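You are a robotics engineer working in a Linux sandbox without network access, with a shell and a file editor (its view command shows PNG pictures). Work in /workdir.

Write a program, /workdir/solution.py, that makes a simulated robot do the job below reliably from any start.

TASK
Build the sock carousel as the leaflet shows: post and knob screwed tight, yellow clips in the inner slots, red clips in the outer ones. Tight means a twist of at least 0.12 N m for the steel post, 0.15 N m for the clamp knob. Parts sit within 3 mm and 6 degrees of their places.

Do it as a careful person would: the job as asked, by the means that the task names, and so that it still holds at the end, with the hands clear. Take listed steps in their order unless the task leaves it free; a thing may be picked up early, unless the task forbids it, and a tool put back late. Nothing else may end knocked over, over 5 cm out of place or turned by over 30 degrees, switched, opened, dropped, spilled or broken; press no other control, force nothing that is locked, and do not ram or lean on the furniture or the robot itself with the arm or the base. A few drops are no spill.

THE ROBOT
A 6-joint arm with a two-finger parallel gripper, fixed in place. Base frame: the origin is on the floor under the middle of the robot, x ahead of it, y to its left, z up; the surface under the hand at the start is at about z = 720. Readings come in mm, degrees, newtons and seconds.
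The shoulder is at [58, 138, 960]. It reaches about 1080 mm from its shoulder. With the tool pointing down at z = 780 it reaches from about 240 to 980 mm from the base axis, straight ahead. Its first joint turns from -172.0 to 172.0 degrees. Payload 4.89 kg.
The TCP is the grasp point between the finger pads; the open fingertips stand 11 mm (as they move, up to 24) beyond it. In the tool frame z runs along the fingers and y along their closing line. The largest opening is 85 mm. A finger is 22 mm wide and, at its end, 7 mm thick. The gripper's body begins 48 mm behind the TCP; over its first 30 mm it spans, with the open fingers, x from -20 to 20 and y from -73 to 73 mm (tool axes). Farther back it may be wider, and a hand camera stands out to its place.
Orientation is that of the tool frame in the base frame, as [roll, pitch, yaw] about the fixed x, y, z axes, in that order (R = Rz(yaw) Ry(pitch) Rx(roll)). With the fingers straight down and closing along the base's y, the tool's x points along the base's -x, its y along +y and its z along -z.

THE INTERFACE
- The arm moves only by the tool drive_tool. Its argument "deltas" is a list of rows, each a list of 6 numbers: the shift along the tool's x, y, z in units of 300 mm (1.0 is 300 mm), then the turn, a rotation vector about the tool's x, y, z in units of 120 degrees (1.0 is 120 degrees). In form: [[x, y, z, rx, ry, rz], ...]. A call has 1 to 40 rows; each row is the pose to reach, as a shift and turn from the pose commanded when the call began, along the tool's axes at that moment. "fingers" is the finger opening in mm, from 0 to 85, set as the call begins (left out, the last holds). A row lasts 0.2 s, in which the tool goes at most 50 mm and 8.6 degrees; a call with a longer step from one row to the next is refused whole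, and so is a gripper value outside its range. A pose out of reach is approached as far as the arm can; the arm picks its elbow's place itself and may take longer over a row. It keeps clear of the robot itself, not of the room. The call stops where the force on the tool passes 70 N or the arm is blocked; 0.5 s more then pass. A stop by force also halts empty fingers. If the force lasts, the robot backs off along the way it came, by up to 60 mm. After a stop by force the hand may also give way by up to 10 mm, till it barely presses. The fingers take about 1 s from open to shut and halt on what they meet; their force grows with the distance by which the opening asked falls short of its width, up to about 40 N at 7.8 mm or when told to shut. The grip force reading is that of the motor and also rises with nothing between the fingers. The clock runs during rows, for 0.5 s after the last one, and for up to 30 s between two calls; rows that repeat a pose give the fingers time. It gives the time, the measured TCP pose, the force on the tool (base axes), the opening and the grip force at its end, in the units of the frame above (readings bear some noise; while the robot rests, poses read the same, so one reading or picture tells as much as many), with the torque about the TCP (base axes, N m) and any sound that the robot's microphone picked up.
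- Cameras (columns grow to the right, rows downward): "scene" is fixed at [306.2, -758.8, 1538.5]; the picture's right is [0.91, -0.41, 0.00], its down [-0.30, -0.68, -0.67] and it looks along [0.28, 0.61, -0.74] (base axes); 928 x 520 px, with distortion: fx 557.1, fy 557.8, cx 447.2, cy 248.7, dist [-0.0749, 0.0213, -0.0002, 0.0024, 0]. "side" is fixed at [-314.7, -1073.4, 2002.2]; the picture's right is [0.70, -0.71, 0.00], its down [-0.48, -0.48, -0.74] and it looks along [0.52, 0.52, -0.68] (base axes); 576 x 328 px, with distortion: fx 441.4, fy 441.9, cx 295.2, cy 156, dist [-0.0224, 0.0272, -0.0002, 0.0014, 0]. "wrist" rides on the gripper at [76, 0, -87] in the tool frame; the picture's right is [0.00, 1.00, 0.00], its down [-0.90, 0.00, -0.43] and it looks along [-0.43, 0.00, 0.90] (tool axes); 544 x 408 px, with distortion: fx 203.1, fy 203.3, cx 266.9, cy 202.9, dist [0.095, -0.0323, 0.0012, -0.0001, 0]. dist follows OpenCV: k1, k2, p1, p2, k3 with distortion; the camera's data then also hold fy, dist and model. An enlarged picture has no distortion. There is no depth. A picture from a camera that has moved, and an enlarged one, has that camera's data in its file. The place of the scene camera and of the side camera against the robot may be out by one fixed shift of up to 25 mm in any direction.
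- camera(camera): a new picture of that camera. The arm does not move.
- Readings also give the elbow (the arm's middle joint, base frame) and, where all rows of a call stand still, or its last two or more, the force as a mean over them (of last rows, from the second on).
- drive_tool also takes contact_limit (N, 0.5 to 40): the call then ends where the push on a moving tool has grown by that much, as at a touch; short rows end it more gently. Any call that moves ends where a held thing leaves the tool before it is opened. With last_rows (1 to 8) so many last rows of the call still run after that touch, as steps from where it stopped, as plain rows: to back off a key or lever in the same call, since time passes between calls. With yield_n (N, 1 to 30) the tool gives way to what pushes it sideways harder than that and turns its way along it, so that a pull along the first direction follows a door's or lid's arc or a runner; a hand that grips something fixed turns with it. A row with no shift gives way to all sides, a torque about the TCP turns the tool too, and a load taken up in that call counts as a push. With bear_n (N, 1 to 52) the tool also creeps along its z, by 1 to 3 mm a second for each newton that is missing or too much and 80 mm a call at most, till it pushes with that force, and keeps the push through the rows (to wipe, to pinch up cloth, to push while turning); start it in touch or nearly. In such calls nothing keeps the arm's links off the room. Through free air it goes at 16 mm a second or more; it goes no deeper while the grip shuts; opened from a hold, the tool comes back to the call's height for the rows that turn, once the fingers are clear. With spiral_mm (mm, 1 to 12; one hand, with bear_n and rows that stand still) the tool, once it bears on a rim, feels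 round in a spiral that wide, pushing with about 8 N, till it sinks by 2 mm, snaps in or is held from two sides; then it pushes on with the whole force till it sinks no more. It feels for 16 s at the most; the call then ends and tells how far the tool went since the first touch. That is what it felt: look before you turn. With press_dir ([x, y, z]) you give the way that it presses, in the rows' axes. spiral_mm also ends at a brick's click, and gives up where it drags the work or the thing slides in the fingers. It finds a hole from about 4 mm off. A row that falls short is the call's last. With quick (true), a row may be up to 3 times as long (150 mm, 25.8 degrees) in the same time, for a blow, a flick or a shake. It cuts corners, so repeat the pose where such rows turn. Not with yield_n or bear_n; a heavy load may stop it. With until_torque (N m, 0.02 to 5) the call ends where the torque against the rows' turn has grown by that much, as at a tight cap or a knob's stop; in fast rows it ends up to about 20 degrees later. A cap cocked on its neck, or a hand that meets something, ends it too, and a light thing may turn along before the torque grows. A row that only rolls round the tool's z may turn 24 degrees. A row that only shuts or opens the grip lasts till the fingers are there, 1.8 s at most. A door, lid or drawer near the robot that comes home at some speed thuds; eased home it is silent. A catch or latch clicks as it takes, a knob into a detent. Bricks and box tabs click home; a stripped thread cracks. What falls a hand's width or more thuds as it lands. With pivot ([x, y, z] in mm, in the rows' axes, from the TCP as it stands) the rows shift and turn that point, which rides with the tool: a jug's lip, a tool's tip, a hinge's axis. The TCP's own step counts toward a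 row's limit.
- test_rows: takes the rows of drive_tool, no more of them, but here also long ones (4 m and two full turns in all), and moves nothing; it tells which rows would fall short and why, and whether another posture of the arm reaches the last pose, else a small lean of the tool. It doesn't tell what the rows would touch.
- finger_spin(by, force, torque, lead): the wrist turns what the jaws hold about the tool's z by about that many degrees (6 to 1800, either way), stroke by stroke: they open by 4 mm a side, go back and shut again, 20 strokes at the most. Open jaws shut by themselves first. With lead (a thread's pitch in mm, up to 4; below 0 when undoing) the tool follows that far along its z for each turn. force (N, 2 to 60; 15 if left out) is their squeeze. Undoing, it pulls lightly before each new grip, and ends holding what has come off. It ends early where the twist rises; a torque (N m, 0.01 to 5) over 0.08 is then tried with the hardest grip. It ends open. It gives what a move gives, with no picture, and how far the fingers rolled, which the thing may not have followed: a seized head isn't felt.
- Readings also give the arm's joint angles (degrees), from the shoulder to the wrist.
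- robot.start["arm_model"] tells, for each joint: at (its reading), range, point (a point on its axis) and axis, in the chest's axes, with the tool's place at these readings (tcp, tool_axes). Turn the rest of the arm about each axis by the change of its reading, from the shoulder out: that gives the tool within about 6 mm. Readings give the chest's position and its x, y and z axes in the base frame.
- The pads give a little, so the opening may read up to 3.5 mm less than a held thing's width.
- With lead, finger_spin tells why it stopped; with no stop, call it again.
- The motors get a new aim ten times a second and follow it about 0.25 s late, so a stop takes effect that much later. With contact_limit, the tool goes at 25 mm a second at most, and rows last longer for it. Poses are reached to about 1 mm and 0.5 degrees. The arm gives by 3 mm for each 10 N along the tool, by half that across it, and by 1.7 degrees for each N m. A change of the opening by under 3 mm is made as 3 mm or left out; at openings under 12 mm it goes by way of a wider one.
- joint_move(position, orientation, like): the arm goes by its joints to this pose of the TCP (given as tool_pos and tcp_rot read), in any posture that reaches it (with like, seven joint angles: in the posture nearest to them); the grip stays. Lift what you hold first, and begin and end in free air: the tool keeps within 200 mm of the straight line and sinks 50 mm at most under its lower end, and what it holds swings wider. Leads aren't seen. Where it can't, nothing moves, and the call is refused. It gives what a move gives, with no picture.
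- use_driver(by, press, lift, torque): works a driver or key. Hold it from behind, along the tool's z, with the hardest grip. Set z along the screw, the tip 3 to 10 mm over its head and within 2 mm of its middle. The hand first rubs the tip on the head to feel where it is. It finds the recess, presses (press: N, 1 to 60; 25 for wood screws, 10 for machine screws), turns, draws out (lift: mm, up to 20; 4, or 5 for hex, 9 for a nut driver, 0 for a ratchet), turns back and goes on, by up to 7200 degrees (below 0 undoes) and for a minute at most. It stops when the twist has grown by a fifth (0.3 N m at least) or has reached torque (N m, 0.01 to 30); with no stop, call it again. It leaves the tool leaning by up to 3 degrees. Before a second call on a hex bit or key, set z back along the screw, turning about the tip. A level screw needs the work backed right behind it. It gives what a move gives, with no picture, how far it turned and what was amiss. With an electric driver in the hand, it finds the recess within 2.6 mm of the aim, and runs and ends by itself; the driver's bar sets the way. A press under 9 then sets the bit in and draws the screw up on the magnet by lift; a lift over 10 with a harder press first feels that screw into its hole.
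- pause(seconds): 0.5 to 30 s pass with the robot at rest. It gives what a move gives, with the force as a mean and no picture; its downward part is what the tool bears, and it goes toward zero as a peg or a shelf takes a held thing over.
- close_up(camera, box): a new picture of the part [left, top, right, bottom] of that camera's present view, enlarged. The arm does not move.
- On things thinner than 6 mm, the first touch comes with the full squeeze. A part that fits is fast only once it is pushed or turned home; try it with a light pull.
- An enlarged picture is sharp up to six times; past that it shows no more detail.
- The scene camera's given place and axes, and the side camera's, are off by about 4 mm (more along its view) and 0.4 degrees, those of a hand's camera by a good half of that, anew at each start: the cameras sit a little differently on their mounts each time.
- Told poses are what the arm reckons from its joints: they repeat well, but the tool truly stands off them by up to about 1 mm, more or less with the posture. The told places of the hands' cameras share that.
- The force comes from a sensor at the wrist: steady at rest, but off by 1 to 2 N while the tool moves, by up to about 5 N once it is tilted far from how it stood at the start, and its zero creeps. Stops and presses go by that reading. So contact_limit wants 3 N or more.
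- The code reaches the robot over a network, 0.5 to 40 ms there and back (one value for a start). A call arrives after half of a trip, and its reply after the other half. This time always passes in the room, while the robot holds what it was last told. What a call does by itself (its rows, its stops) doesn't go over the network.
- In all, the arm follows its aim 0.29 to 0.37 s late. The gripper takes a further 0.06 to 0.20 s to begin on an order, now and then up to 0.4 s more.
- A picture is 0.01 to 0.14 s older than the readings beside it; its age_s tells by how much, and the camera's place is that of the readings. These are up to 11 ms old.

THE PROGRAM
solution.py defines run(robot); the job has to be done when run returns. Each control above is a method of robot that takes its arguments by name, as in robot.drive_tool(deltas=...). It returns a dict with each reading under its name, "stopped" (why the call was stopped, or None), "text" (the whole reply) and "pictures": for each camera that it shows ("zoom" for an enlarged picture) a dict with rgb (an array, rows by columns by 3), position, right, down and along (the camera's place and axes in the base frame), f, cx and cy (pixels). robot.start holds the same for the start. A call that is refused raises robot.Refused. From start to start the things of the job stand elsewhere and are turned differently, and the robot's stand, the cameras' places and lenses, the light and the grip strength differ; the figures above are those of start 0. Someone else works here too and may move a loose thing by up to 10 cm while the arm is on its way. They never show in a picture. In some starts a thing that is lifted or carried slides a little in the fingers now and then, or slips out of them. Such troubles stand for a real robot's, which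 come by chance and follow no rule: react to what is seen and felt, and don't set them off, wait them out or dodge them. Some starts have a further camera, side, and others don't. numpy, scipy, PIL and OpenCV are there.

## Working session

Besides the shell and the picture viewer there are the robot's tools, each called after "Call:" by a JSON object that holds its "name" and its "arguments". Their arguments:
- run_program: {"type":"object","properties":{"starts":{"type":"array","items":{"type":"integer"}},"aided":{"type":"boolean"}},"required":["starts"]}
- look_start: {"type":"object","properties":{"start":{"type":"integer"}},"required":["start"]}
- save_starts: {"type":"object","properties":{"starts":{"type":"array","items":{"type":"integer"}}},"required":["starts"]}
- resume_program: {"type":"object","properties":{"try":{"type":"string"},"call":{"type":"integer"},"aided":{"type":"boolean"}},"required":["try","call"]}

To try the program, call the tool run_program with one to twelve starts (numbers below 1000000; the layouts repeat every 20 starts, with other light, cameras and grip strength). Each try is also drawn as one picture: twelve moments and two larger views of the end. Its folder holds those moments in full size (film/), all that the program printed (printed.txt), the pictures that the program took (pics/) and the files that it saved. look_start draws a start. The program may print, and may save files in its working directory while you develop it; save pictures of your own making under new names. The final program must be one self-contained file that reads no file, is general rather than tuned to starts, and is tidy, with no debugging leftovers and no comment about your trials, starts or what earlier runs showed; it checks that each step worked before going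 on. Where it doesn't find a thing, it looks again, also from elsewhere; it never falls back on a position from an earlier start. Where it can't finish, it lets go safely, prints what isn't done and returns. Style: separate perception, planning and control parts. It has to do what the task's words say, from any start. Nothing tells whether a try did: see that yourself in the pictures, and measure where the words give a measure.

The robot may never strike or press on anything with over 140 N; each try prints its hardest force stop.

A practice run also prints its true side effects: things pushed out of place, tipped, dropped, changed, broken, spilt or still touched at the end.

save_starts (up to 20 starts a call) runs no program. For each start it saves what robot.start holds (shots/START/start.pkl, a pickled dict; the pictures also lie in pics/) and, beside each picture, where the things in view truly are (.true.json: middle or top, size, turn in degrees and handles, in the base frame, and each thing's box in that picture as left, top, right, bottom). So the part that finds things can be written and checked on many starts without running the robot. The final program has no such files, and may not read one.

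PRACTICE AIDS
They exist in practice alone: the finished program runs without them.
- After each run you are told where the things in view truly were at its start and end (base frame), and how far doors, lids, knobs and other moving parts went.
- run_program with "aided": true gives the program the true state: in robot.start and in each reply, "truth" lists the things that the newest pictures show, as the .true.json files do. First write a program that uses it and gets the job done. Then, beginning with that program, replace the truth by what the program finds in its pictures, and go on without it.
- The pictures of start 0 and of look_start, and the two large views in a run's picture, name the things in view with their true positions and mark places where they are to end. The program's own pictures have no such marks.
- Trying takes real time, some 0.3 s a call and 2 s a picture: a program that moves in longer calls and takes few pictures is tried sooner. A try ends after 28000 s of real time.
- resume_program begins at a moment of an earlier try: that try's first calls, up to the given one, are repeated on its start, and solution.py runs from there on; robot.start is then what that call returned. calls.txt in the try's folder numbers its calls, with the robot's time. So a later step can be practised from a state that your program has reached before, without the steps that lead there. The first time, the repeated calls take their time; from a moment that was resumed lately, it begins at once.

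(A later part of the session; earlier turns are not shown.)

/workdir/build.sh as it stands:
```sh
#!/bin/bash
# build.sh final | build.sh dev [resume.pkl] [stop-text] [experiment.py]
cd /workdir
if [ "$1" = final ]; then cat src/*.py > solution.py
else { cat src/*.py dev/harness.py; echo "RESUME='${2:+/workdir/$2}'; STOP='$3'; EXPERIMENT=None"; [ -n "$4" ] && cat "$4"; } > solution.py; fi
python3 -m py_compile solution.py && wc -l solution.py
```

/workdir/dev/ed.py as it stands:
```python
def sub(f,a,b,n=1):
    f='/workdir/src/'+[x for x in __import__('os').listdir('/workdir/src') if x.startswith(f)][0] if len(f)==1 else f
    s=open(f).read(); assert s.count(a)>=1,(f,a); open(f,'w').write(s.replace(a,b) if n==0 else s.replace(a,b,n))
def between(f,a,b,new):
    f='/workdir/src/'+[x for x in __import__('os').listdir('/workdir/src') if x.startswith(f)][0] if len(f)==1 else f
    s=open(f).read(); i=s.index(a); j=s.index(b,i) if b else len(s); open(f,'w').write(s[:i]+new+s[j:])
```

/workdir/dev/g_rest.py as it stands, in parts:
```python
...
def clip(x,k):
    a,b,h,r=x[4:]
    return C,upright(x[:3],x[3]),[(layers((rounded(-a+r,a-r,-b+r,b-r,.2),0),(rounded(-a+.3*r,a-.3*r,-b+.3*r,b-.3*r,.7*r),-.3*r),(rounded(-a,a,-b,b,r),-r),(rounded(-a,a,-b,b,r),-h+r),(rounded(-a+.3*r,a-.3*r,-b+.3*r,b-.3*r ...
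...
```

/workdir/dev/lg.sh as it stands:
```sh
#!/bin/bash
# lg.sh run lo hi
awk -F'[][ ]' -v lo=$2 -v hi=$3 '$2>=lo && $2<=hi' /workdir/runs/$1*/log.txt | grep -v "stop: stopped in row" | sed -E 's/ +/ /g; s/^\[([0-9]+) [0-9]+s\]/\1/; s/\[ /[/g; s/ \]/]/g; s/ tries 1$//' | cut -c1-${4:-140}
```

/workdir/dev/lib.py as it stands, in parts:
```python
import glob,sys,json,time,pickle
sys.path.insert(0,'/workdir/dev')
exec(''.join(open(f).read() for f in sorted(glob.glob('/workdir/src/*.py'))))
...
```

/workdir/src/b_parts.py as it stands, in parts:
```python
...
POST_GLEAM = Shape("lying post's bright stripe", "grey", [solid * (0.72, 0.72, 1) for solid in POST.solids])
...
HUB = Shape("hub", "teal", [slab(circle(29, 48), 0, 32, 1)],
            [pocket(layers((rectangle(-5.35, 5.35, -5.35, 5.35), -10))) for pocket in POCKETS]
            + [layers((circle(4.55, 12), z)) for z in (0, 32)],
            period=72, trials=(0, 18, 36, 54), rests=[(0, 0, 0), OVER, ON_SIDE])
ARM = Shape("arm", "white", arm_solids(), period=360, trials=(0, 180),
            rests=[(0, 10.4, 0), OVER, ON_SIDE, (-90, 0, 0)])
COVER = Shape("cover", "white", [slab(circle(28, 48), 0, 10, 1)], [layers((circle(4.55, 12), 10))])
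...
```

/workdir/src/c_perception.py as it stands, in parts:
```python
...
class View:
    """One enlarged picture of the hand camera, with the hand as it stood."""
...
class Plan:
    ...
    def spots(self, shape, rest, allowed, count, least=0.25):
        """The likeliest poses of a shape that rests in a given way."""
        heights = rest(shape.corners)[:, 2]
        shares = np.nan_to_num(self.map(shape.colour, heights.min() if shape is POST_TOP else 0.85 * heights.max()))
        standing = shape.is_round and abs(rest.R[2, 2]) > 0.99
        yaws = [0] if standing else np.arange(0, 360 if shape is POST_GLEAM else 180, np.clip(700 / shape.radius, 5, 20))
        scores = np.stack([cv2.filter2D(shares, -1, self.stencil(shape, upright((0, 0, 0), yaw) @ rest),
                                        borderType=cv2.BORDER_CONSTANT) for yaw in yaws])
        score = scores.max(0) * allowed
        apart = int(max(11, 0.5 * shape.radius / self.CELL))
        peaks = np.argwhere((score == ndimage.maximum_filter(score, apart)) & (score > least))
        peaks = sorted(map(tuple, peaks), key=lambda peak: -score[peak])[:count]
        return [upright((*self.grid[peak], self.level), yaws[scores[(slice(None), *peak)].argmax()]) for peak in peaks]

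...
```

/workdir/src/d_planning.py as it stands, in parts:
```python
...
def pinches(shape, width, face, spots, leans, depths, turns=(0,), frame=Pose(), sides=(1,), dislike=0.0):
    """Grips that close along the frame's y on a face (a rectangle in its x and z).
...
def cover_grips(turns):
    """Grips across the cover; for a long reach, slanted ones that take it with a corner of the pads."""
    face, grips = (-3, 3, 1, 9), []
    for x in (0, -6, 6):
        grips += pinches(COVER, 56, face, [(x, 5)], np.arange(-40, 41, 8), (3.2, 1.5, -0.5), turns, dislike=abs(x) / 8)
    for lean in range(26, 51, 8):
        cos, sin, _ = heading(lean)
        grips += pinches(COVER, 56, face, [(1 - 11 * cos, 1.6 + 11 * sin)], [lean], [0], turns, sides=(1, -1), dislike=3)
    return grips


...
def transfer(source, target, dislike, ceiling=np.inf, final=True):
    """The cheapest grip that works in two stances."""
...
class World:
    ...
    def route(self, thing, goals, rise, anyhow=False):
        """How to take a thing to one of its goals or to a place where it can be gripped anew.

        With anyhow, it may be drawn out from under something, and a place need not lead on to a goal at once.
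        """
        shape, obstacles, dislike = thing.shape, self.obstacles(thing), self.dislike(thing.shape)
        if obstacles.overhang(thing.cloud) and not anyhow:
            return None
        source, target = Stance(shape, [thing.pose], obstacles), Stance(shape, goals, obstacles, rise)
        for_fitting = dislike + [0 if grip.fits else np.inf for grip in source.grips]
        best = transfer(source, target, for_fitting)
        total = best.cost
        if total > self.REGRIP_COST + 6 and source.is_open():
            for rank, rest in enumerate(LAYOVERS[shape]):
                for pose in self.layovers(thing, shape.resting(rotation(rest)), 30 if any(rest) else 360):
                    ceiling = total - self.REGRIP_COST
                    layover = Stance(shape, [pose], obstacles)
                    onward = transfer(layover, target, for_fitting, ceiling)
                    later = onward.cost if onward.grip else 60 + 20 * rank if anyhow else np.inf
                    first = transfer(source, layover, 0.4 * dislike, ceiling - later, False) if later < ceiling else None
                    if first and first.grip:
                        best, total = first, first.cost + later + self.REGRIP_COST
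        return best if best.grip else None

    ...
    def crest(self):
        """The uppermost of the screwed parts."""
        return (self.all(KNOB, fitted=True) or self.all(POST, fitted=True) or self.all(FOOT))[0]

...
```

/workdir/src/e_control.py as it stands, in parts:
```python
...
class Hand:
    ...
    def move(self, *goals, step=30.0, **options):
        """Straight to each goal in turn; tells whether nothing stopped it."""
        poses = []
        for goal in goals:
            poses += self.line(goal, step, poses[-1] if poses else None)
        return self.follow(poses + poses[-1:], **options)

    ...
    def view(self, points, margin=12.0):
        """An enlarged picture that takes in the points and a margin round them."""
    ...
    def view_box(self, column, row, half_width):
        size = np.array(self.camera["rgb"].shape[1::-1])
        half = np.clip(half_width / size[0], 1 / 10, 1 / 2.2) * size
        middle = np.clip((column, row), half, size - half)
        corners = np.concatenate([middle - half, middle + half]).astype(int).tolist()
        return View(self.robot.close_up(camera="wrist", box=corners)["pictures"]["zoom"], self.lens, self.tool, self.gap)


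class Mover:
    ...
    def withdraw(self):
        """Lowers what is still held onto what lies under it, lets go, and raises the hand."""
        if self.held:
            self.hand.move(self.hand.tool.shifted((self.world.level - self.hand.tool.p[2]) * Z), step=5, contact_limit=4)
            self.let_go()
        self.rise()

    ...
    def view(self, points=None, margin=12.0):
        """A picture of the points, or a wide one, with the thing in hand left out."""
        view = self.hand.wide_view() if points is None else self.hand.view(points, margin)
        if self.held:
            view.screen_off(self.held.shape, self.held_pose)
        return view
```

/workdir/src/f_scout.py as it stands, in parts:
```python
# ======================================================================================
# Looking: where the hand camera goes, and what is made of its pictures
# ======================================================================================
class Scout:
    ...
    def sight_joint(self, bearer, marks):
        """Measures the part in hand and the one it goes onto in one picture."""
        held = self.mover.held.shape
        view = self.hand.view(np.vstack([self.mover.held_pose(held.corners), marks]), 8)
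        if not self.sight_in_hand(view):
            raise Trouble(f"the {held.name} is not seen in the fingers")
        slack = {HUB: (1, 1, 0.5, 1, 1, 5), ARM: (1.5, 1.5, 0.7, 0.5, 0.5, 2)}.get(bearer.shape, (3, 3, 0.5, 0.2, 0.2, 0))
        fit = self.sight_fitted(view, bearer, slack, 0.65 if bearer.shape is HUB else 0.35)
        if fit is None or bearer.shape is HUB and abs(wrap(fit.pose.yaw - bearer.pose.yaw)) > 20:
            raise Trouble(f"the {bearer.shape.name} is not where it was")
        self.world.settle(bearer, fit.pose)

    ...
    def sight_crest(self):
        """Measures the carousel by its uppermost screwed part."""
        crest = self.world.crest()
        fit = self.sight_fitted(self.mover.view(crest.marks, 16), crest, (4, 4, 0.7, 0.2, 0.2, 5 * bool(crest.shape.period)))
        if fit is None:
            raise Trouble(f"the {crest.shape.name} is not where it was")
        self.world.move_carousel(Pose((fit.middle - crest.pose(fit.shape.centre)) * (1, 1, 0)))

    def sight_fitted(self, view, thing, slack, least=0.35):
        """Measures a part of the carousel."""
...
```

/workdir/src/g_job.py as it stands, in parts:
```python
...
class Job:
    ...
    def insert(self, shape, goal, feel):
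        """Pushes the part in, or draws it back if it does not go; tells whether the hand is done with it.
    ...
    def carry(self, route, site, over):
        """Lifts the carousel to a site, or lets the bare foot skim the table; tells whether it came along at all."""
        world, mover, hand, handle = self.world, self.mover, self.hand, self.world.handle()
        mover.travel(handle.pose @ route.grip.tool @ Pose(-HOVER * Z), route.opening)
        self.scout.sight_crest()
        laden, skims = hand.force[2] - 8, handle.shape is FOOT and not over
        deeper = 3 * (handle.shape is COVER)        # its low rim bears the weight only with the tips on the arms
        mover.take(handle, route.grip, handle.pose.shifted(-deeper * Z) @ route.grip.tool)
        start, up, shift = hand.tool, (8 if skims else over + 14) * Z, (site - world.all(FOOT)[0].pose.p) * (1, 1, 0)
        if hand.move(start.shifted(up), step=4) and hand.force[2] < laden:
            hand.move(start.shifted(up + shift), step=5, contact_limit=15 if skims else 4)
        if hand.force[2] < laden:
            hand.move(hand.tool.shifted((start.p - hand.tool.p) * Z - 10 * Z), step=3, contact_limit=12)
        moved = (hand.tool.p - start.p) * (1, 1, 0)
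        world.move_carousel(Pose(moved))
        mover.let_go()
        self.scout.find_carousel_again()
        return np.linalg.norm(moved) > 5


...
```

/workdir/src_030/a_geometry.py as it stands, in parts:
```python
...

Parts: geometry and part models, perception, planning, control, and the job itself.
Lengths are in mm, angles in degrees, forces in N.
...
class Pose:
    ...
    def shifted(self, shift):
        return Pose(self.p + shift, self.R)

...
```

```bash
cd /workdir && cat > /tmp/e5.py <<'E'
import sys; sys.path.insert(0,'/workdir/dev')
from ed import *
sub('c','''        standing = shape.is_round and abs(rest.R[2, 2]) > 0.99
        yaws = [0] if standing else np.arange(0, 360 if shape is POST_GLEAM else 180, np.clip(700 / shape.radius, 5, 20))
''','''        standing, step = shape.is_round and abs(rest.R[2, 2]) > 0.99, np.clip(700 / shape.radius, 5, 20)
        yaws = [0] if standing else np.arange(0, 360 if shape is POST_GLEAM else 180, step)
''')
sub('d','''        grips += pinches(COVER, 56, face, [(1 - 11 * cos, 1.6 + 11 * sin)], [lean], [0], turns, sides=(1, -1), dislike=3)
''','''        spot = 1 - 11 * cos, 1.6 + 11 * sin
        grips += pinches(COVER, 56, face, [spot], [lean], [0], turns, sides=(1, -1), dislike=3)
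''')
sub('d','''                    first = transfer(source, layover, 0.4 * dislike, ceiling - later, False) if later < ceiling else None
                    if first and first.grip:
''','''                    first = later < ceiling and transfer(source, layover, 0.4 * dislike, ceiling - later, False)
                    if first and first.grip:
''')
sub('e','''        return View(self.robot.close_up(camera="wrist", box=corners)["pictures"]["zoom"], self.lens, self.tool, self.gap)
''','''        picture = self.robot.close_up(camera="wrist", box=corners)["pictures"]["zoom"]
        return View(picture, self.lens, self.tool, self.gap)
''')
sub('e','''            self.hand.move(self.hand.tool.shifted((self.world.level - self.hand.tool.p[2]) * Z), step=5, contact_limit=4)
''','''            height = self.hand.tool.p[2] - self.world.level
            self.hand.move(self.hand.tool.shifted(-height * Z), step=5, contact_limit=4)
''')
sub('f','''        slack = {HUB: (1, 1, 0.5, 1, 1, 5), ARM: (1.5, 1.5, 0.7, 0.5, 0.5, 2)}.get(bearer.shape, (3, 3, 0.5, 0.2, 0.2, 0))
''','''        slacks = {HUB: (1, 1, 0.5, 1, 1, 5), ARM: (1.5, 1.5, 0.7, 0.5, 0.5, 2)}
        slack = slacks.get(bearer.shape, (3, 3, 0.5, 0.2, 0.2, 0))
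''')
sub('f','''        fit = self.sight_fitted(self.mover.view(crest.marks, 16), crest, (4, 4, 0.7, 0.2, 0.2, 5 * bool(crest.shape.period)))
''','''        slack = 4, 4, 0.7, 0.2, 0.2, 5 * bool(crest.shape.period)
        fit = self.sight_fitted(self.mover.view(crest.marks, 16), crest, slack)
''')
sub('g','''# its low rim bears the weight only with the tips on the arms''','''# its rim is low, so the tips go down to the arms''')
sub('f','''# Looking: where the hand camera goes, and what is made of its pictures''','''# Looking: joins perception, planning and control to keep track of the things''')
sub('a','''Parts: geometry and part models, perception, planning, control, and the job itself.''','''Parts: geometry and part models, perception, planning, control, looking, and the job itself.''')
E
python3 /tmp/e5.py; awk 'length>120{print FILENAME":"FNR": "length}' src/*.py; cp -r src src_037; ./build.sh dev
```

```text
2363 solution.py
```

Call:
{"name": "run_program", "arguments": {"starts": [152,153,154,155,156,157,158,159,161,162,165,169]}}

```text
start 152: the program ran to its end; ended at 1000 s after 537 calls; force stops 0; side effects: none; picture: runs/037_start152/film.png
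truly, at the start (base frame, mm): carousel foot middle [664.0, -207.0, 738.0], turned 90.0 degrees; pocketed hub middle [584.0, 45.0, 736.0], turned -1.0 degrees; white carousel arm middle [811.0, 242.0, 726.0], turned 95.0 degrees; white carousel arm middle [570.0, 262.0, 742.0], turned -74.0 degrees; white carousel arm middle [752.0, -36.0, 726.0], turned 48.0 degrees; white carousel arm middle [659.0, 154.0, 738.0], turned -76.0 degrees; white carousel arm middle [725.0, 325.0, 734.0], turned 110.0 degrees; round hub cover middle [812.0, -330.0, 725.0], turned 115.0 degrees; yellow sock clip middle [526.0, -322.0, 764.0], turned -92.0 degrees; yellow sock clip middle [576.0, -324.0, 764.0], turned -92.0 degrees; yellow sock clip middle [626.0, -326.0, 764.0], turned -92.0 degrees; yellow sock clip middle [676.0, -328.0, 764.0], turned -92.0 degrees; yellow sock clip middle [726.0, -329.0, 764.0], turned -92.0 degrees; red sock clip middle [521.0, -392.0, 764.0], turned -90.0 degrees; red sock clip middle [571.0, -392.0, 764.0], turned -90.0 degrees; red sock clip middle [621.0, -392.0, 764.0], turned -90.0 degrees
truly, at the end (base frame, mm): carousel foot middle [688.0, -75.0, 738.0], turned 92.0 degrees; pocketed hub middle [688.0, -75.0, 880.0], turned -48.0 degrees; white carousel arm middle [670.0, -162.0, 888.0], turned -101.0 degrees; white carousel arm middle [652.0, 6.0, 888.0], turned 114.0 degrees; white carousel arm middle [764.0, -119.0, 888.0], turned -30.0 degrees; white carousel arm middle [754.0, -16.0, 888.0], turned 42.0 degrees; white carousel arm middle [600.0, -84.0, 888.0], turned -174.0 degrees; round hub cover middle [688.0, -76.0, 911.0], turned 117.0 degrees; yellow sock clip middle [604.0, -83.0, 880.0], turned -174.0 degrees; yellow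 sock clip middle [653.0, 3.0, 880.0], turned -66.0 degrees; yellow sock clip middle [671.0, -159.0, 880.0], turned 78.0 degrees; yellow sock clip middle [751.0, -18.0, 880.0], turned -138.0 degrees; yellow sock clip middle [761.0, -118.0, 880.0], turned 149.0 degrees; red sock clip middle [661.0, -212.0, 880.0], turned -101.0 degrees; red sock clip middle [631.0, 54.0, 880.0], turned -67.0 degrees; red sock clip middle [792.0, 18.0, 880.0], turned 42.0 degrees
[316] Trying again, since the yellow clip does not go in.
[370] Trying again, since the yellow clip does not go in.
[537] The carousel is built.

start 153: the program ran to its end; ended at 814 s after 426 calls; force stops 0; side effects: none; picture: runs/037_start153/film.png
truly, at the start (base frame, mm): carousel foot middle [683.0, -144.0, 738.0], turned 93.0 degrees; pocketed hub middle [821.0, -239.0, 736.0], turned 22.0 degrees; white carousel arm middle [562.0, 86.0, 726.0], turned -75.0 degrees; white carousel arm middle [634.0, 63.0, 726.0], turned 98.0 degrees; white carousel arm middle [789.0, 172.0, 742.0], turned -96.0 degrees; white carousel arm middle [971.0, 114.0, 729.0], turned -5.0 degrees; white carousel arm middle [937.0, 248.0, 730.0], turned 59.0 degrees; round hub cover middle [819.0, 20.0, 725.0], turned -164.0 degrees; yellow sock clip middle [683.0, -343.0, 764.0], turned -95.0 degrees; yellow sock clip middle [733.0, -347.0, 764.0], turned -95.0 degrees; yellow sock clip middle [783.0, -352.0, 764.0], turned -95.0 degrees; yellow sock clip middle [833.0, -356.0, 764.0], turned -95.0 degrees; yellow sock clip middle [883.0, -361.0, 764.0], turned -95.0 degrees; red sock clip middle [571.0, -443.0, 764.0], turned -89.0 degrees; red sock clip middle [621.0, -442.0, 764.0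], turned -89.0 degrees; red sock clip middle [671.0, -442.0, 764.0], turned -89.0 degrees
truly, at the end (base frame, mm): carousel foot middle [683.0, -144.0, 738.0], turned 93.0 degrees; pocketed hub middle [683.0, -144.0, 880.0], turned 30.0 degrees; white carousel arm middle [742.0, -78.0, 888.0], turned 48.0 degrees; white carousel arm middle [764.0, -180.0, 888.0], turned -24.0 degrees; white carousel arm middle [674.0, -232.0, 888.0], turned -96.0 degrees; white carousel arm middle [596.0, -163.0, 888.0], turned -168.0 degrees; white carousel arm middle [638.0, -68.0, 888.0], turned 120.0 degrees; round hub cover middle [683.0, -144.0, 911.0], turned -56.0 degrees; yellow sock clip middle [760.0, -179.0, 880.0], turned 156.0 degrees; yellow sock clip middle [599.0, -162.0, 880.0], turned 12.0 degrees; yellow sock clip middle [640.0, -71.0, 880.0], turned -60.0 degrees; yellow sock clip middle [674.0, -229.0, 880.0], turned -96.0 degrees; yellow sock clip middle [740.0, -81.0, 880.0], turned 48.0 degrees; red sock clip middle [776.0, -41.0, 880.0], turned 48.0 degrees; red sock clip middle [546.0, -175.0, 880.0], turned 12.0 degrees; red sock clip middle [811.0, -200.0, 880.0], turned -23.0 degrees
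[426] The carousel is built.

start 154: the program ran to its end; ended at 800 s after 419 calls; force stops 0; side effects: none; picture: runs/037_start154/film.png
truly, at the start (base frame, mm): carousel foot middle [814.0, -178.0, 738.0], turned 76.0 degrees; pocketed hub middle [635.0, -197.0, 736.0], turned -7.0 degrees; white carousel arm middle [460.0, 159.0, 726.0], turned -74.0 degrees; white carousel arm middle [600.0, 46.0, 726.0], turned 176.0 degrees; white carousel arm middle [789.0, 25.0, 726.0], turned -129.0 degrees; white carousel arm middle [601.0, 195.0, 737.0], turned -93.0 degrees; white carousel arm middle [784.0, 244.0, 726.0], turned 106.0 degrees; round hub cover middle [504.0, -531.0, 725.0], turned -46.0 degrees; yellow sock clip middle [530.0, -375.0, 764.0], turned -90.0 degrees; yellow sock clip middle [580.0, -375.0, 764.0], turned -90.0 degrees; yellow sock clip middle [630.0, -375.0, 764.0], turned -90.0 degrees; yellow sock clip middle [680.0, -375.0, 764.0], turned -90.0 degrees; yellow sock clip middle [730.0, -375.0, 764.0], turned -90.0 degrees; red sock clip middle [530.0, -450.0, 764.0], turned -90.0 degrees; red sock clip middle [580.0, -450.0, 764.0], turned -90.0 degrees; red sock clip middle [630.0, -450.0, 764.0], turned -90.0 degrees
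truly, at the end (base frame, mm): carousel foot middle [766.0, -148.0, 738.0], turned 73.0 degrees; pocketed hub middle [767.0, -149.0, 880.0], turned 29.0 degrees; white carousel arm middle [680.0, -166.0, 888.0], turned -169.0 degrees; white carousel arm middle [724.0, -71.0, 888.0], turned 119.0 degrees; white carousel arm middle [847.0, -187.0, 888.0], turned -25.0 degrees; white carousel arm middle [756.0, -237.0, 888.0], turned -97.0 degrees; white carousel arm middle [828.0, -84.0, 888.0], turned 47.0 degrees; round hub cover middle [766.0, -149.0, 911.0], turned -12.0 degrees; yellow sock clip middle [757.0, -234.0, 880.0], turned -97.0 degrees; yellow sock clip middle [825.0, -87.0, 880.0], turned 46.0 degrees; yellow sock clip middle [726.0, -74.0, 880.0], turned -61.0 degrees; yellow sock clip middle [684.0, -165.0, 880.0], turned 11.0 degrees; yellow sock clip middle [844.0, -185.0, 880.0], turned 155.0 degrees; red sock clip middle [894.0, -208.0, 880.0], turned -26.0 degrees; red sock clip middle [863.0, -47.0, 880.0], turned 46.0 degrees; red sock clip middle [749.0, -288.0, 880.0], turned -97.0 degrees
[419] The carousel is built.

start 155: the program ran to its end; ended at 835 s after 429 calls; force stops 0; side effects: none; picture: runs/037_start155/film.png
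truly, at the start (base frame, mm): carousel foot middle [849.0, -219.0, 738.0], turned 90.0 degrees; pocketed hub middle [784.0, 21.0, 736.0], turned 56.0 degrees; white carousel arm middle [477.0, 100.0, 726.0], turned -75.0 degrees; white carousel arm middle [806.0, 207.0, 743.0], turned -169.0 degrees; white carousel arm middle [615.0, -4.0, 726.0], turned 82.0 degrees; white carousel arm middle [789.0, -90.0, 726.0], turned -161.0 degrees; white carousel arm middle [535.0, 275.0, 730.0], turned 105.0 degrees; round hub cover middle [694.0, -248.0, 725.0], turned -162.0 degrees; yellow sock clip middle [545.0, -347.0, 764.0], turned -86.0 degrees; yellow sock clip middle [595.0, -343.0, 764.0], turned -86.0 degrees; yellow sock clip middle [644.0, -340.0, 764.0], turned -86.0 degrees; yellow sock clip middle [694.0, -336.0, 764.0], turned -86.0 degrees; yellow sock clip middle [744.0, -332.0, 764.0], turned -86.0 degrees; red sock clip middle [486.0, -439.0, 764.0], turned -87.0 degrees; red sock clip middle [536.0, -436.0, 764.0], turned -87.0 degrees; red sock clip middle [585.0, -433.0, 764.0], turned -87.0 degrees
truly, at the end (base frame, mm): carousel foot middle [795.0, -196.0, 738.0], turned 90.0 degrees; pocketed hub middle [795.0, -196.0, 880.0], turned 30.0 degrees; white carousel arm middle [785.0, -284.0, 888.0], turned -96.0 degrees; white carousel arm middle [708.0, -214.0, 888.0], turned -168.0 degrees; white carousel arm middle [853.0, -129.0, 888.0], turned 49.0 degrees; white carousel arm middle [876.0, -232.0, 888.0], turned -24.0 degrees; white carousel arm middle [751.0, -119.0, 888.0], turned 120.0 degrees; round hub cover middle [796.0, -196.0, 911.0], turned 130.0 degrees; yellow sock clip middle [872.0, -230.0, 880.0], turned -25.0 degrees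; yellow sock clip middle [752.0, -122.0, 880.0], turned -60.0 degrees; yellow sock clip middle [711.0, -213.0, 880.0], turned 12.0 degrees; yellow sock clip middle [786.0, -281.0, 880.0], turned -96.0 degrees; yellow sock clip middle [851.0, -132.0, 880.0], turned -133.0 degrees; red sock clip middle [923.0, -254.0, 880.0], turned -24.0 degrees; red sock clip middle [886.0, -90.0, 880.0], turned 49.0 degrees; red sock clip middle [780.0, -335.0, 880.0], turned -96.0 degrees
[429] The carousel is built.

start 156: the program ran to its end; ended at 896 s after 482 calls; force stops 0; side effects: none; picture: runs/037_start156/film.png
truly, at the start (base frame, mm): carousel foot middle [609.0, -51.0, 738.0], turned -5.0 degrees; pocketed hub middle [436.0, -5.0, 736.0], turned -147.0 degrees; white carousel arm middle [365.0, 236.0, 726.0], turned 88.0 degrees; white carousel arm middle [743.0, 229.0, 728.0], turned 1.0 degrees; white carousel arm middle [509.0, 190.0, 743.0], turned -69.0 degrees; white carousel arm middle [598.0, 203.0, 742.0], turned 73.0 degrees; white carousel arm middle [664.0, 72.0, 726.0], turned -178.0 degrees; round hub cover middle [715.0, -177.0, 725.0], turned -4.0 degrees; yellow sock clip middle [447.0, -303.0, 764.0], turned -88.0 degrees; yellow sock clip middle [497.0, -301.0, 764.0], turned -88.0 degrees; yellow sock clip middle [547.0, -299.0, 764.0], turned -88.0 degrees; yellow sock clip middle [597.0, -297.0, 764.0], turned -88.0 degrees; yellow sock clip middle [647.0, -295.0, 764.0], turned -88.0 degrees; red sock clip middle [373.0, -450.0, 764.0], turned -90.0 degrees; red sock clip middle [423.0, -451.0, 764.0], turned -90.0 degrees; red sock clip middle [473.0, -451.0, 764.0], turned -90.0 degrees
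truly, at the end (base frame, mm): carousel foot middle [609.0, -51.0, 738.0], turned -5.0 degrees; pocketed hub middle [609.0, -51.0, 881.0], turned -178.0 degrees; white carousel arm middle [527.0, -82.0, 888.0], turned -160.0 degrees; white carousel arm middle [659.0, 22.0, 889.0], turned 56.0 degrees; white carousel arm middle [613.0, -140.0, 885.0], turned -88.0 degrees; white carousel arm middle [695.0, -76.0, 885.0], turned -16.0 degrees; white carousel arm middle [515.0, 14.0, 747.0], turned -20.0 degrees; round hub cover middle [586.0, 436.0, 725.0], turned 49.0 degrees; yellow sock clip middle [447.0, -303.0, 764.0], turned -88.0 degrees; yellow sock clip middle [497.0, -301.0, 764.0], turned -88.0 degrees; yellow sock clip middle [547.0, -299.0, 764.0], turned -88.0 degrees; yellow sock clip middle [597.0, -297.0, 764.0], turned -88.0 degrees; yellow sock clip middle [647.0, -295.0, 764.0], turned -88.0 degrees; red sock clip middle [373.0, -450.0, 764.0], turned -90.0 degrees; red sock clip middle [423.0, -451.0, 764.0], turned -90.0 degrees; red sock clip middle [473.0, -451.0, 764.0], turned -90.0 degrees
[155] Trying again, since the arm is not seen in its place.
[224] Trying again, since the arm has left the fingers.
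[289] Trying again, since no arm can be picked up.
[317] Trying again, since no arm can be picked up.
[345] Trying again, since no arm can be picked up.
[379] Trying again, since no arm can be picked up.
[413] Trying again, since no arm can be picked up.
[447] Trying again, since no arm can be picked up.
[481] Trying again, since no arm can be picked up.
[482] Not done: fit the arm (1), fit the cover (1), fit the knob (1), screw the knob tight (1), fit the yellow clip (5), fit the red clip (5), check the carousel (1)

start 157: the program ran to its end; ended at 784 s after 407 calls; force stops 0; side effects: none; picture: runs/037_start157/film.png
truly, at the start (base frame, mm): carousel foot middle [726.0, -103.0, 738.0], turned -177.0 degrees; pocketed hub middle [550.0, 64.0, 736.0], turned 63.0 degrees; white carousel arm middle [799.0, 68.0, 726.0], turned -49.0 degrees; white carousel arm middle [564.0, 271.0, 742.0], turned -92.0 degrees; white carousel arm middle [489.0, 257.0, 742.0], turned -88.0 degrees; white carousel arm middle [634.0, 315.0, 742.0], turned 106.0 degrees; white carousel arm middle [829.0, 286.0, 726.0], turned -149.0 degrees; round hub cover middle [757.0, -224.0, 725.0], turned 176.0 degrees; yellow sock clip middle [512.0, -323.0, 764.0], turned -91.0 degrees; yellow sock clip middle [562.0, -324.0, 764.0], turned -91.0 degrees; yellow sock clip middle [612.0, -325.0, 764.0], turned -91.0 degrees; yellow sock clip middle [662.0, -326.0, 764.0], turned -91.0 degrees; yellow sock clip middle [712.0, -327.0, 764.0], turned -91.0 degrees; red sock clip middle [573.0, -393.0, 764.0], turned -90.0 degrees; red sock clip middle [623.0, -393.0, 764.0], turned -90.0 degrees; red sock clip middle [673.0, -393.0, 764.0], turned -90.0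 degrees
truly, at the end (base frame, mm): carousel foot middle [691.0, -2.0, 738.0], turned -179.0 degrees; pocketed hub middle [691.0, -2.0, 880.0], turned 38.0 degrees; white carousel arm middle [775.0, -27.0, 888.0], turned -16.0 degrees; white carousel arm middle [740.0, 71.0, 888.0], turned 56.0 degrees; white carousel arm middle [607.0, -32.0, 888.0], turned -160.0 degrees; white carousel arm middle [693.0, -90.0, 888.0], turned -88.0 degrees; white carousel arm middle [636.0, 68.0, 888.0], turned 128.0 degrees; round hub cover middle [691.0, -2.0, 911.0], turned 159.0 degrees; yellow sock clip middle [692.0, -87.0, 880.0], turned -89.0 degrees; yellow sock clip middle [738.0, 68.0, 880.0], turned 56.0 degrees; yellow sock clip middle [639.0, 66.0, 880.0], turned -52.0 degrees; yellow sock clip middle [773.0, -26.0, 880.0], turned -16.0 degrees; yellow sock clip middle [611.0, -30.0, 880.0], turned 20.0 degrees; red sock clip middle [694.0, -143.0, 880.0], turned -88.0 degrees; red sock clip middle [605.0, 110.0, 880.0], turned -53.0 degrees; red sock clip middle [824.0, -42.0, 880.0], turned -17.0 degrees
[407] The carousel is built.

start 158: the program ran to its end; ended at 1020 s after 539 calls; force stops 0; side effects: none; picture: runs/037_start158/film.png
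truly, at the start (base frame, mm): carousel foot middle [854.0, -86.0, 738.0], turned -102.0 degrees; pocketed hub middle [673.0, -75.0, 736.0], turned -149.0 degrees; white carousel arm middle [547.0, 131.0, 726.0], turned -88.0 degrees; white carousel arm middle [640.0, 194.0, 743.0], turned 135.0 degrees; white carousel arm middle [992.0, 226.0, 726.0], turned 138.0 degrees; white carousel arm middle [770.0, 235.0, 737.0], turned 64.0 degrees; white carousel arm middle [979.0, 60.0, 726.0], turned 178.0 degrees; round hub cover middle [709.0, -219.0, 725.0], turned 31.0 degrees; yellow sock clip middle [690.0, -385.0, 764.0], turned -83.0 degrees; yellow sock clip middle [740.0, -379.0, 764.0], turned -83.0 degrees; yellow sock clip middle [790.0, -373.0, 764.0], turned -83.0 degrees; yellow sock clip middle [839.0, -367.0, 764.0], turned -83.0 degrees; yellow sock clip middle [889.0, -361.0, 764.0], turned -83.0 degrees; red sock clip middle [630.0, -450.0, 764.0], turned -90.0 degrees; red sock clip middle [680.0, -450.0, 764.0], turned -90.0 degrees; red sock clip middle [730.0, -450.0, 764.0], turned -90.0 degrees
truly, at the end (base frame, mm): carousel foot middle [780.0, 0.0, 738.0], turned -102.0 degrees; pocketed hub middle [780.0, 1.0, 880.0], turned -171.0 degrees; white carousel arm middle [821.0, 79.0, 888.0], turned 63.0 degrees; white carousel arm middle [794.0, -87.0, 888.0], turned -81.0 degrees; white carousel arm middle [701.0, -39.0, 888.0], turned -153.0 degrees; white carousel arm middle [868.0, -14.0, 888.0], turned -10.0 degrees; white carousel arm middle [718.0, 64.0, 888.0], turned 135.0 degrees; round hub cover middle [781.0, 0.0, 911.0], turned 49.0 degrees; yellow sock clip middle [819.0, 75.0, 880.0], turned 63.0 degrees; yellow sock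 clip middle [794.0, -84.0, 880.0], turned -81.0 degrees; yellow sock clip middle [722.0, 61.0, 880.0], turned -45.0 degrees; yellow sock clip middle [865.0, -13.0, 880.0], turned -7.0 degrees; yellow sock clip middle [705.0, -38.0, 880.0], turned 27.0 degrees; red sock clip middle [918.0, -23.0, 880.0], turned -9.0 degrees; red sock clip middle [845.0, 125.0, 880.0], turned 63.0 degrees; red sock clip middle [655.0, -62.0, 880.0], turned 27.0 degrees
[63] Trying again, since the post is not seen in its place.
[103] Trying again, since the post is not where it was.
[539] The carousel is built.

start 159: the program ran to its end; ended at 788 s after 405 calls; force stops 0; side effects: none; picture: runs/037_start159/film.png
truly, at the start (base frame, mm): carousel foot middle [703.0, -36.0, 738.0], turned -8.0 degrees; pocketed hub middle [535.0, -23.0, 736.0], turned -113.0 degrees; white carousel arm middle [492.0, 142.0, 741.0], turned 45.0 degrees; white carousel arm middle [769.0, 124.0, 726.0], turned -8.0 degrees; white carousel arm middle [582.0, 210.0, 742.0], turned 69.0 degrees; white carousel arm middle [652.0, 244.0, 742.0], turned -91.0 degrees; white carousel arm middle [801.0, 322.0, 726.0], turned 106.0 degrees; round hub cover middle [536.0, -244.0, 725.0], turned 96.0 degrees; yellow sock clip middle [661.0, -252.0, 764.0], turned -68.0 degrees; yellow sock clip middle [708.0, -233.0, 764.0], turned -68.0 degrees; yellow sock clip middle [754.0, -215.0, 764.0], turned -68.0 degrees; yellow sock clip middle [800.0, -196.0, 764.0], turned -68.0 degrees; yellow sock clip middle [847.0, -178.0, 764.0], turned -68.0 degrees; red sock clip middle [572.0, -331.0, 764.0], turned -97.0 degrees; red sock clip middle [621.0, -337.0, 764.0], turned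 -97.0 degrees; red sock clip middle [671.0, -342.0, 764.0], turned -97.0 degrees
truly, at the end (base frame, mm): carousel foot middle [703.0, -36.0, 738.0], turned -8.0 degrees; pocketed hub middle [702.0, -36.0, 880.0], turned -103.0 degrees; white carousel arm middle [621.0, -71.0, 888.0], turned -157.0 degrees; white carousel arm middle [789.0, -55.0, 888.0], turned -13.0 degrees; white carousel arm middle [710.0, -124.0, 888.0], turned -85.0 degrees; white carousel arm middle [748.0, 40.0, 888.0], turned 59.0 degrees; white carousel arm middle [644.0, 31.0, 888.0], turned 131.0 degrees; round hub cover middle [703.0, -35.0, 911.0], turned 121.0 degrees; yellow sock clip middle [746.0, 37.0, 880.0], turned 59.0 degrees; yellow sock clip middle [710.0, -121.0, 880.0], turned -85.0 degrees; yellow sock clip middle [625.0, -69.0, 880.0], turned 23.0 degrees; yellow sock clip middle [647.0, 27.0, 880.0], turned -49.0 degrees; yellow sock clip middle [785.0, -54.0, 880.0], turned -13.0 degrees; red sock clip middle [715.0, -175.0, 880.0], turned -85.0 degrees; red sock clip middle [610.0, 70.0, 880.0], turned -49.0 degrees; red sock clip middle [839.0, -66.0, 880.0], turned -13.0 degrees
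[405] The carousel is built.

start 161: the program ran to its end; ended at 859 s after 451 calls; force stops 0; side effects: none; picture: runs/037_start161/film.png
truly, at the start (base frame, mm): carousel foot middle [861.0, -129.0, 738.0], turned -79.0 degrees; pocketed hub middle [701.0, -94.0, 736.0], turned 54.0 degrees; white carousel arm middle [628.0, 335.0, 730.0], turned 80.0 degrees; white carousel arm middle [674.0, 175.0, 743.0], turned -118.0 degrees; white carousel arm middle [797.0, 21.0, 726.0], turned -177.0 degrees; white carousel arm middle [770.0, 186.0, 742.0], turned -108.0 degrees; white carousel arm middle [1021.0, 114.0, 726.0], turned -156.0 degrees; round hub cover middle [607.0, -309.0, 725.0], turned 54.0 degrees; yellow sock clip middle [691.0, -274.0, 764.0], turned -98.0 degrees; yellow sock clip middle [741.0, -281.0, 764.0], turned -98.0 degrees; yellow sock clip middle [790.0, -288.0, 764.0], turned -98.0 degrees; yellow sock clip middle [840.0, -295.0, 764.0], turned -98.0 degrees; yellow sock clip middle [889.0, -302.0, 764.0], turned -98.0 degrees; red sock clip middle [598.0, -429.0, 764.0], turned -81.0 degrees; red sock clip middle [647.0, -422.0, 764.0], turned -81.0 degrees; red sock clip middle [697.0, -414.0, 764.0], turned -81.0 degrees
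truly, at the end (base frame, mm): carousel foot middle [763.0, -15.0, 738.0], turned -79.0 degrees; pocketed hub middle [763.0, -15.0, 880.0], turned 31.0 degrees; white carousel arm middle [676.0, -34.0, 888.0], turned -167.0 degrees; white carousel arm middle [821.0, 51.0, 888.0], turned 48.0 degrees; white carousel arm middle [717.0, 61.0, 888.0], turned 121.0 degrees; white carousel arm middle [844.0, -50.0, 888.0], turned -23.0 degrees; white carousel arm middle [755.0, -103.0, 888.0], turned -95.0 degrees; round hub cover middle [763.0, -16.0, 911.0], turned 11.0 degrees; yellow sock clip middle [841.0, -48.0, 880.0], turned -24.0 degrees; yellow sock clip middle [681.0, -33.0, 880.0], turned -167.0 degrees; yellow sock clip middle [719.0, 58.0, 880.0], turned -59.0 degrees; yellow sock clip middle [819.0, 48.0, 880.0], turned 49.0 degrees; yellow sock clip middle [755.0, -99.0, 880.0], turned -96.0 degrees; red sock clip middle [892.0, -71.0, 880.0], turned -23.0 degrees; red sock clip middle [855.0, 91.0, 880.0], turned 48.0 degrees; red sock clip middle [749.0, -155.0, 880.0], turned -96.0 degrees
[451] The carousel is built.

start 162: the program ran to its end; ended at 920 s after 471 calls; force stops 0; side effects: none; picture: runs/037_start162/film.png
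truly, at the start (base frame, mm): carousel foot middle [623.0, -214.0, 738.0], turned 88.0 degrees; pocketed hub middle [472.0, -125.0, 736.0], turned -127.0 degrees; white carousel arm middle [431.0, 194.0, 753.0], turned -47.0 degrees; white carousel arm middle [829.0, 114.0, 726.0], turned 117.0 degrees; white carousel arm middle [723.0, -45.0, 726.0], turned -104.0 degrees; white carousel arm middle [594.0, 240.0, 736.0], turned 120.0 degrees; white carousel arm middle [598.0, -33.0, 726.0], turned -42.0 degrees; round hub cover middle [791.0, -243.0, 725.0], turned -123.0 degrees; yellow sock clip middle [433.0, -336.0, 764.0], turned -102.0 degrees; yellow sock clip middle [482.0, -347.0, 764.0], turned -102.0 degrees; yellow sock clip middle [531.0, -357.0, 764.0], turned -102.0 degrees; yellow sock clip middle [580.0, -367.0, 764.0], turned -102.0 degrees; yellow sock clip middle [629.0, -377.0, 764.0], turned -102.0 degrees; red sock clip middle [504.0, -450.0, 764.0], turned -92.0 degrees; red sock clip middle [554.0, -452.0, 764.0], turned -92.0 degrees; red sock clip middle [604.0, -454.0, 764.0], turned -92.0 degrees
truly, at the end (base frame, mm): carousel foot middle [659.0, -126.0, 738.0], turned 88.0 degrees; pocketed hub middle [658.0, -126.0, 880.0], turned -125.0 degrees; white carousel arm middle [570.0, -128.0, 888.0], turned -179.0 degrees; white carousel arm middle [632.0, -211.0, 888.0], turned -107.0 degrees; white carousel arm middle [731.0, -177.0, 888.0], turned -35.0 degrees; white carousel arm middle [631.0, -42.0, 888.0], turned 108.0 degrees; white carousel arm middle [729.0, -73.0, 888.0], turned 37.0 degrees; round hub cover middle [659.0, -126.0, 911.0], turned -126.0 degrees; yellow sock clip middle [574.0, -127.0, 880.0], turned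 1.0 degrees; yellow sock clip middle [728.0, -174.0, 880.0], turned -35.0 degrees; yellow sock clip middle [634.0, -207.0, 880.0], turned -107.0 degrees; yellow sock clip middle [633.0, -46.0, 880.0], turned 108.0 degrees; yellow sock clip middle [727.0, -76.0, 880.0], turned -143.0 degrees; red sock clip middle [617.0, -260.0, 880.0], turned -107.0 degrees; red sock clip middle [615.0, 7.0, 880.0], turned -72.0 degrees; red sock clip middle [518.0, -129.0, 880.0], turned 1.0 degrees
[471] The carousel is built.

start 165: the program ran to its end; ended at 854 s after 434 calls; force stops 0; side effects: none; picture: runs/037_start165/film.png
truly, at the start (base frame, mm): carousel foot middle [907.0, -211.0, 738.0], turned 127.0 degrees; pocketed hub middle [725.0, -2.0, 736.0], turned -96.0 degrees; white carousel arm middle [677.0, 151.0, 742.0], turned -80.0 degrees; white carousel arm middle [730.0, 160.0, 742.0], turned -80.0 degrees; white carousel arm middle [934.0, -21.0, 726.0], turned -162.0 degrees; white carousel arm middle [823.0, 209.0, 741.0], turned -96.0 degrees; white carousel arm middle [989.0, 218.0, 726.0], turned 47.0 degrees; round hub cover middle [986.0, -359.0, 725.0], turned -174.0 degrees; yellow sock clip middle [592.0, -356.0, 764.0], turned -94.0 degrees; yellow sock clip middle [642.0, -360.0, 764.0], turned -94.0 degrees; yellow sock clip middle [692.0, -364.0, 764.0], turned -94.0 degrees; yellow sock clip middle [742.0, -368.0, 764.0], turned -94.0 degrees; yellow sock clip middle [792.0, -372.0, 764.0], turned -94.0 degrees; red sock clip middle [594.0, -459.0, 764.0], turned -86.0 degrees; red sock clip middle [644.0, -456.0, 764.0], turned -86.0 degrees; red sock clip middle [694.0, -453.0, 764.0], turned -86.0 degrees
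truly, at the end (base frame, mm): carousel foot middle [779.0, -121.0, 738.0], turned 126.0 degrees; pocketed hub middle [779.0, -121.0, 880.0], turned -110.0 degrees; white carousel arm middle [833.0, -52.0, 888.0], turned 52.0 degrees; white carousel arm middle [776.0, -210.0, 888.0], turned -92.0 degrees; white carousel arm middle [862.0, -151.0, 888.0], turned -20.0 degrees; white carousel arm middle [694.0, -146.0, 888.0], turned -164.0 degrees; white carousel arm middle [729.0, -48.0, 888.0], turned 124.0 degrees; round hub cover middle [779.0, -120.0, 911.0], turned 177.0 degrees; yellow sock clip middle [860.0, -150.0, 880.0], turned -20.0 degrees; yellow sock clip middle [832.0, -55.0, 880.0], turned 51.0 degrees; yellow sock clip middle [776.0, -206.0, 880.0], turned -92.0 degrees; yellow sock clip middle [732.0, -51.0, 880.0], turned 124.0 degrees; yellow sock clip middle [697.0, -145.0, 880.0], turned -164.0 degrees; red sock clip middle [911.0, -169.0, 880.0], turned -20.0 degrees; red sock clip middle [865.0, -12.0, 880.0], turned 52.0 degrees; red sock clip middle [775.0, -262.0, 880.0], turned -92.0 degrees
[434] The carousel is built.

start 169: the program ran to its end; ended at 1056 s after 540 calls; force stops 0; side effects: none; picture: runs/037_start169/film.png
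truly, at the start (base frame, mm): carousel foot middle [764.0, -248.0, 738.0], turned 43.0 degrees; pocketed hub middle [577.0, -113.0, 736.0], turned 65.0 degrees; white carousel arm middle [771.0, -32.0, 726.0], turned 15.0 degrees; white carousel arm middle [580.0, -8.0, 726.0], turned 159.0 degrees; white carousel arm middle [894.0, 2.0, 726.0], turned -91.0 degrees; white carousel arm middle [592.0, 284.0, 726.0], turned -72.0 degrees; white carousel arm middle [832.0, 204.0, 738.0], turned 179.0 degrees; round hub cover middle [546.0, -403.0, 725.0], turned 92.0 degrees; yellow sock clip middle [624.0, -410.0, 764.0], turned -97.0 degrees; yellow sock clip middle [674.0, -416.0, 764.0], turned -97.0 degrees; yellow sock clip middle [723.0, -422.0, 764.0], turned -97.0 degrees; yellow sock clip middle [773.0, -428.0, 764.0], turned -97.0 degrees; yellow sock clip middle [822.0, -435.0, 764.0], turned -97.0 degrees; red sock clip middle [576.0, -513.0, 764.0], turned -91.0 degrees; red sock clip middle [626.0, -513.0, 764.0], turned -91.0 degrees; red sock clip middle [676.0, -513.0, 764.0], turned -91.0 degrees
truly, at the end (base frame, mm): carousel foot middle [745.0, -166.0, 738.0], turned 40.0 degrees; pocketed hub middle [745.0, -165.0, 880.0], turned 98.0 degrees; white carousel arm middle [823.0, -207.0, 888.0], turned -28.0 degrees; white carousel arm middle [706.0, -86.0, 888.0], turned 116.0 degrees; white carousel arm middle [729.0, -252.0, 888.0], turned -100.0 degrees; white carousel arm middle [809.0, -104.0, 888.0], turned 44.0 degrees; white carousel arm middle [657.0, -177.0, 888.0], turned -172.0 degrees; round hub cover middle [746.0, -166.0, 911.0], turned 106.0 degrees; yellow sock clip middle [807.0, -106.0, 880.0], turned 44.0 degrees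; yellow sock clip middle [660.0, -177.0, 880.0], turned -172.0 degrees; yellow sock clip middle [820.0, -205.0, 880.0], turned 151.0 degrees; yellow sock clip middle [708.0, -89.0, 880.0], turned -64.0 degrees; yellow sock clip middle [730.0, -249.0, 880.0], turned -101.0 degrees; red sock clip middle [720.0, -304.0, 880.0], turned -100.0 degrees; red sock clip middle [846.0, -69.0, 880.0], turned 44.0 degrees; red sock clip middle [683.0, -39.0, 880.0], turned -64.0 degrees
[112] Trying again, since the hub is not where it was.
[159] Trying again, since the arm has left the fingers.
[192] Trying again, since the arm has left the fingers.
[540] The carousel is built.
```

```bash
cd /workdir; dev/lg.sh 037_start156 128 160 170; echo ...; dev/lg.sh 037_start156 160 350 170 | grep -v "move err\|held arm\|fitted hub" | head -60
```

```text
129 loose arm sup 0.99 n326 shift [-1.2 -0.7 -0.9] turn [-0.2 -0.1 -0.1]
131 anyhow arm sup 0.99 n643 shift [-0.1 0.3 -0.3] turn [1.2 0.1 0.2] tries 17
133 move err [0.36 0.19 0.13] F [0. -0.2 0.1] gap 38.0
136 held arm sup 0.98 n341 shift [-0.1 -0.8 -0.2] turn [0.1 -0. -0.2]
136 WAIT shifted [25.3 -37.22 5.] lean 5
138 held arm sup 0.98 n338 shift [0.8 -0.2 0.1] turn [-0.1 -0.1 -0.1]
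138 fitted hub sup 0.93 n41 shift [0. -0.2 -0.1] turn [0. 0.1 0.1]
140 move err [0.29 1.27 28.5] F [-0.5 0.3 -0.5] gap 24.0
142 move err [-0.29 -0.15 -0.3] F [0. 0.5 0.4] gap 24.0
143 held arm sup 0.93 n40 shift [6. -9.2 -14.2] turn [-23.4 -16.6 0.1] tries 37
148 move err [0.22 0.01 0.46] F [-0.4 0.6 0.7] gap 0.0
151 UNSEEN arm sup 0.01 n387 shift [-0.1 -0.4 -0.1] turn [-0.1 -0. 0.3] tries 3
153 UNSEEN arm sup 0.03 n357 shift [2.7 1.1 -1.4] turn [-0.8 -0.6 -2.1] tries 3
155 UNSEEN arm sup 0.04 n471 shift [1.1 1.6 2.] turn [1.3 0.8 -0.9] tries 3
155 Trying again, since the arm is not seen in its place.
...
179 find_turn True 3.7
179 stock True {'arm': 5, 'yellow clip': 5, 'red clip': 5, 'cover': 1, 'knob': 1} 9.2s level 719.8
179 new arm [452.2 36.9 723.] yaw -20.2 tilt 173.3
179 route arm [452.2 36.9 723.] yaw -20.2 tilt 173.3 None 0.5s
179 route arm [576.9 137.2 759.7] yaw 72.8 tilt 1.4 cost 2.1 at [48. 0. 11.] lean 1/0 j6 -68/-4 open 38 0.1s
181 loose arm sup 0.99 n314 shift [0.6 -1.9 0.3] turn [-0.7 -0.6 -0.]
183 anyhow arm sup 0.98 n579 shift [-0.1 0.1 -0.6] turn [0.5 0.3 -0.] tries 17
197 fitted arm sup 0.90 n295 shift [0.4 -1.4 -4.5] turn [1.3 3.9 -0.9]
197 STEP fit the arm
197 route arm [452.2 36.9 723.] yaw -20.2 tilt 173.3 None 0.6s
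197 route arm [483.7 257.1 758.] yaw -69.7 tilt 1.0 cost 0.6 at [33. 0. 11.] lean 1/0 j6 81/63 open 38 0.0s
199 loose arm sup 0.95 n313 shift [0.5 -1.2 4.1] turn [0.7 -0.3 0.]
201 anyhow arm sup 0.94 n551 shift [0.2 -0. -0.4] turn [-0. -0.8 -0.] tries 17
215 fitted arm sup 0.97 n293 shift [-0.8 0.2 -3.7] turn [3.3 -0.1 -0.2]
215 STEP fit the arm
215 route arm [452.2 36.9 723.] yaw -20.2 tilt 173.3 None 0.6s
215 route arm [673.9 228.9 762.3] yaw 0.9 tilt 12.4 cost 0.5 at [32. 0. 11.] lean 7/5 j6 7/-72 open 38 0.0s
217 loose arm sup 0.99 n297 shift [3.8 -1.1 -0.5] turn [0.1 0.5 -0.1]
219 anyhow arm sup 0.98 n532 shift [0.1 0.1 -1.] turn [0.3 -0.6 -0.1] tries 17
224 Trying again, since the arm has left the fingers.
248 find_turn True -0.1
248 stock True {'arm': 3, 'yellow clip': 5, 'red clip': 5, 'cover': 1, 'knob': 1} 9.3s level 719.8
248 new arm [688.5 231.5 755.6] yaw -0.3 tilt 10.4
248 route arm [452. 37.1 723.5] yaw -20.3 tilt 173.1 None 0.6s
248 route arm [688.5 231.5 755.6] yaw -0.3 tilt 10.4 cost 0.5 at [32. 0. 11.] lean 5/5 j6 8/-72 open 38 0.0s
250 loose arm sup 0.99 n306 shift [-0.8 -1.1 1.2] turn [-0.2 0.5 -0.]
252 anyhow arm sup 0.98 n555 shift [0.2 0.1 -1.] turn [0.3 -0.6 -0.] tries 17
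266 fitted arm sup 0.99 n324 shift [-0.1 0.2 -0.2] turn [-0.7 1.1 -0.]
266 STEP fit the arm
266 route arm [452. 37.1 723.5] yaw -20.3 tilt 173.1 None 0.8s
266 route arm [361.7 171.9 757.] yaw 88.4 tilt 10.9 cost 1.8 at [33. 0. 11.] lean 11/1 j6 -68/137 open 38 0.0s
268 loose arm sup 0.99 n314 shift [1.7 -1.9 0.3] turn [0.2 -0.9 -0.1]
270 anyhow arm sup 0.98 n574 shift [-0.1 0. -0.8] turn [0.5 0.3 -0.1] tries 17
285 fitted arm sup 0.98 n326 shift [0.2 -0.2 -0.7] turn [0.4 -1. 0.1]
285 STEP fit the arm
285 route arm [452. 37.1 723.5] yaw -20.3 tilt 173.1 None 0.9s
287 loose arm sup 0.94 n320 shift [-0.2 -0.4 -3.2] turn [-1.2 0.2 -0.1]
289 anyhow arm sup 0.97 n655 shift [0. 0.1 0.2] turn [-0.1 0.1 -0.1] tries 17
289 route arm [451.8 36.4 720.3] yaw -20.3 tilt 172.6 None 0.9s
289 route arm [451.8 36.4 720.3] yaw -20.3 tilt 172.6 None 0.9s
289 route arm [451.8 36.4 720.3] yaw -20.3 tilt 172.6 None 0.9s
289 Trying again, since no arm can be picked up.
313 find_turn True 0.2
313 stock True {'yellow clip': 5, 'red clip': 5, 'cover': 1, 'knob': 1, 'arm': 1} 5.4s level 719.8
313 route arm [452. 36.8 722.8] yaw -20.2 tilt 172.9 None 0.9s
315 loose arm sup 0.93 n305 shift [-0.5 -0.3 -2.] turn [-0.3 0.2 -0.1]
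317 anyhow arm sup 0.89 n617 shift [-0.2 -0. -0.5] turn [0.1 -0.4 0.1] tries 17
317 route arm [451.4 36.5 720.1] yaw -20.3 tilt 172.6 None 0.9s
317 route arm [451.4 36.5 720.1] yaw -20.3 tilt 172.6 None 0.9s
317 route arm [451.4 36.5 720.1] yaw -20.3 tilt 172.6 None 0.9s
317 Trying again, since no arm can be picked up.
341 find_turn True 0.3
341 stock True {'yellow clip': 5, 'red clip': 5, 'cover': 1, 'knob': 1, 'arm': 1} 5.4s level 719.8
341 route arm [452.1 36.9 722.9] yaw -20.2 tilt 172.9 None 0.9s
343 loose arm sup 0.93 n304 shift [-0.5 -0.7 -2.3] turn [-0.5 0.2 -0.1]
345 anyhow arm sup 0.88 n619 shift [-0.2 -0. -0.4] turn [0.1 -0.2 0.1] tries 17
345 route arm [451.5 36.1 720.] yaw -20.2 tilt 172.6 None 0.9s
345 route arm [451.5 36.1 720.] yaw -20.2 tilt 172.6 None 0.9s
345 route arm [451.5 36.1 720.] yaw -20.2 tilt 172.6 None 0.9s
345 Trying again, since no arm can be picked up.
```

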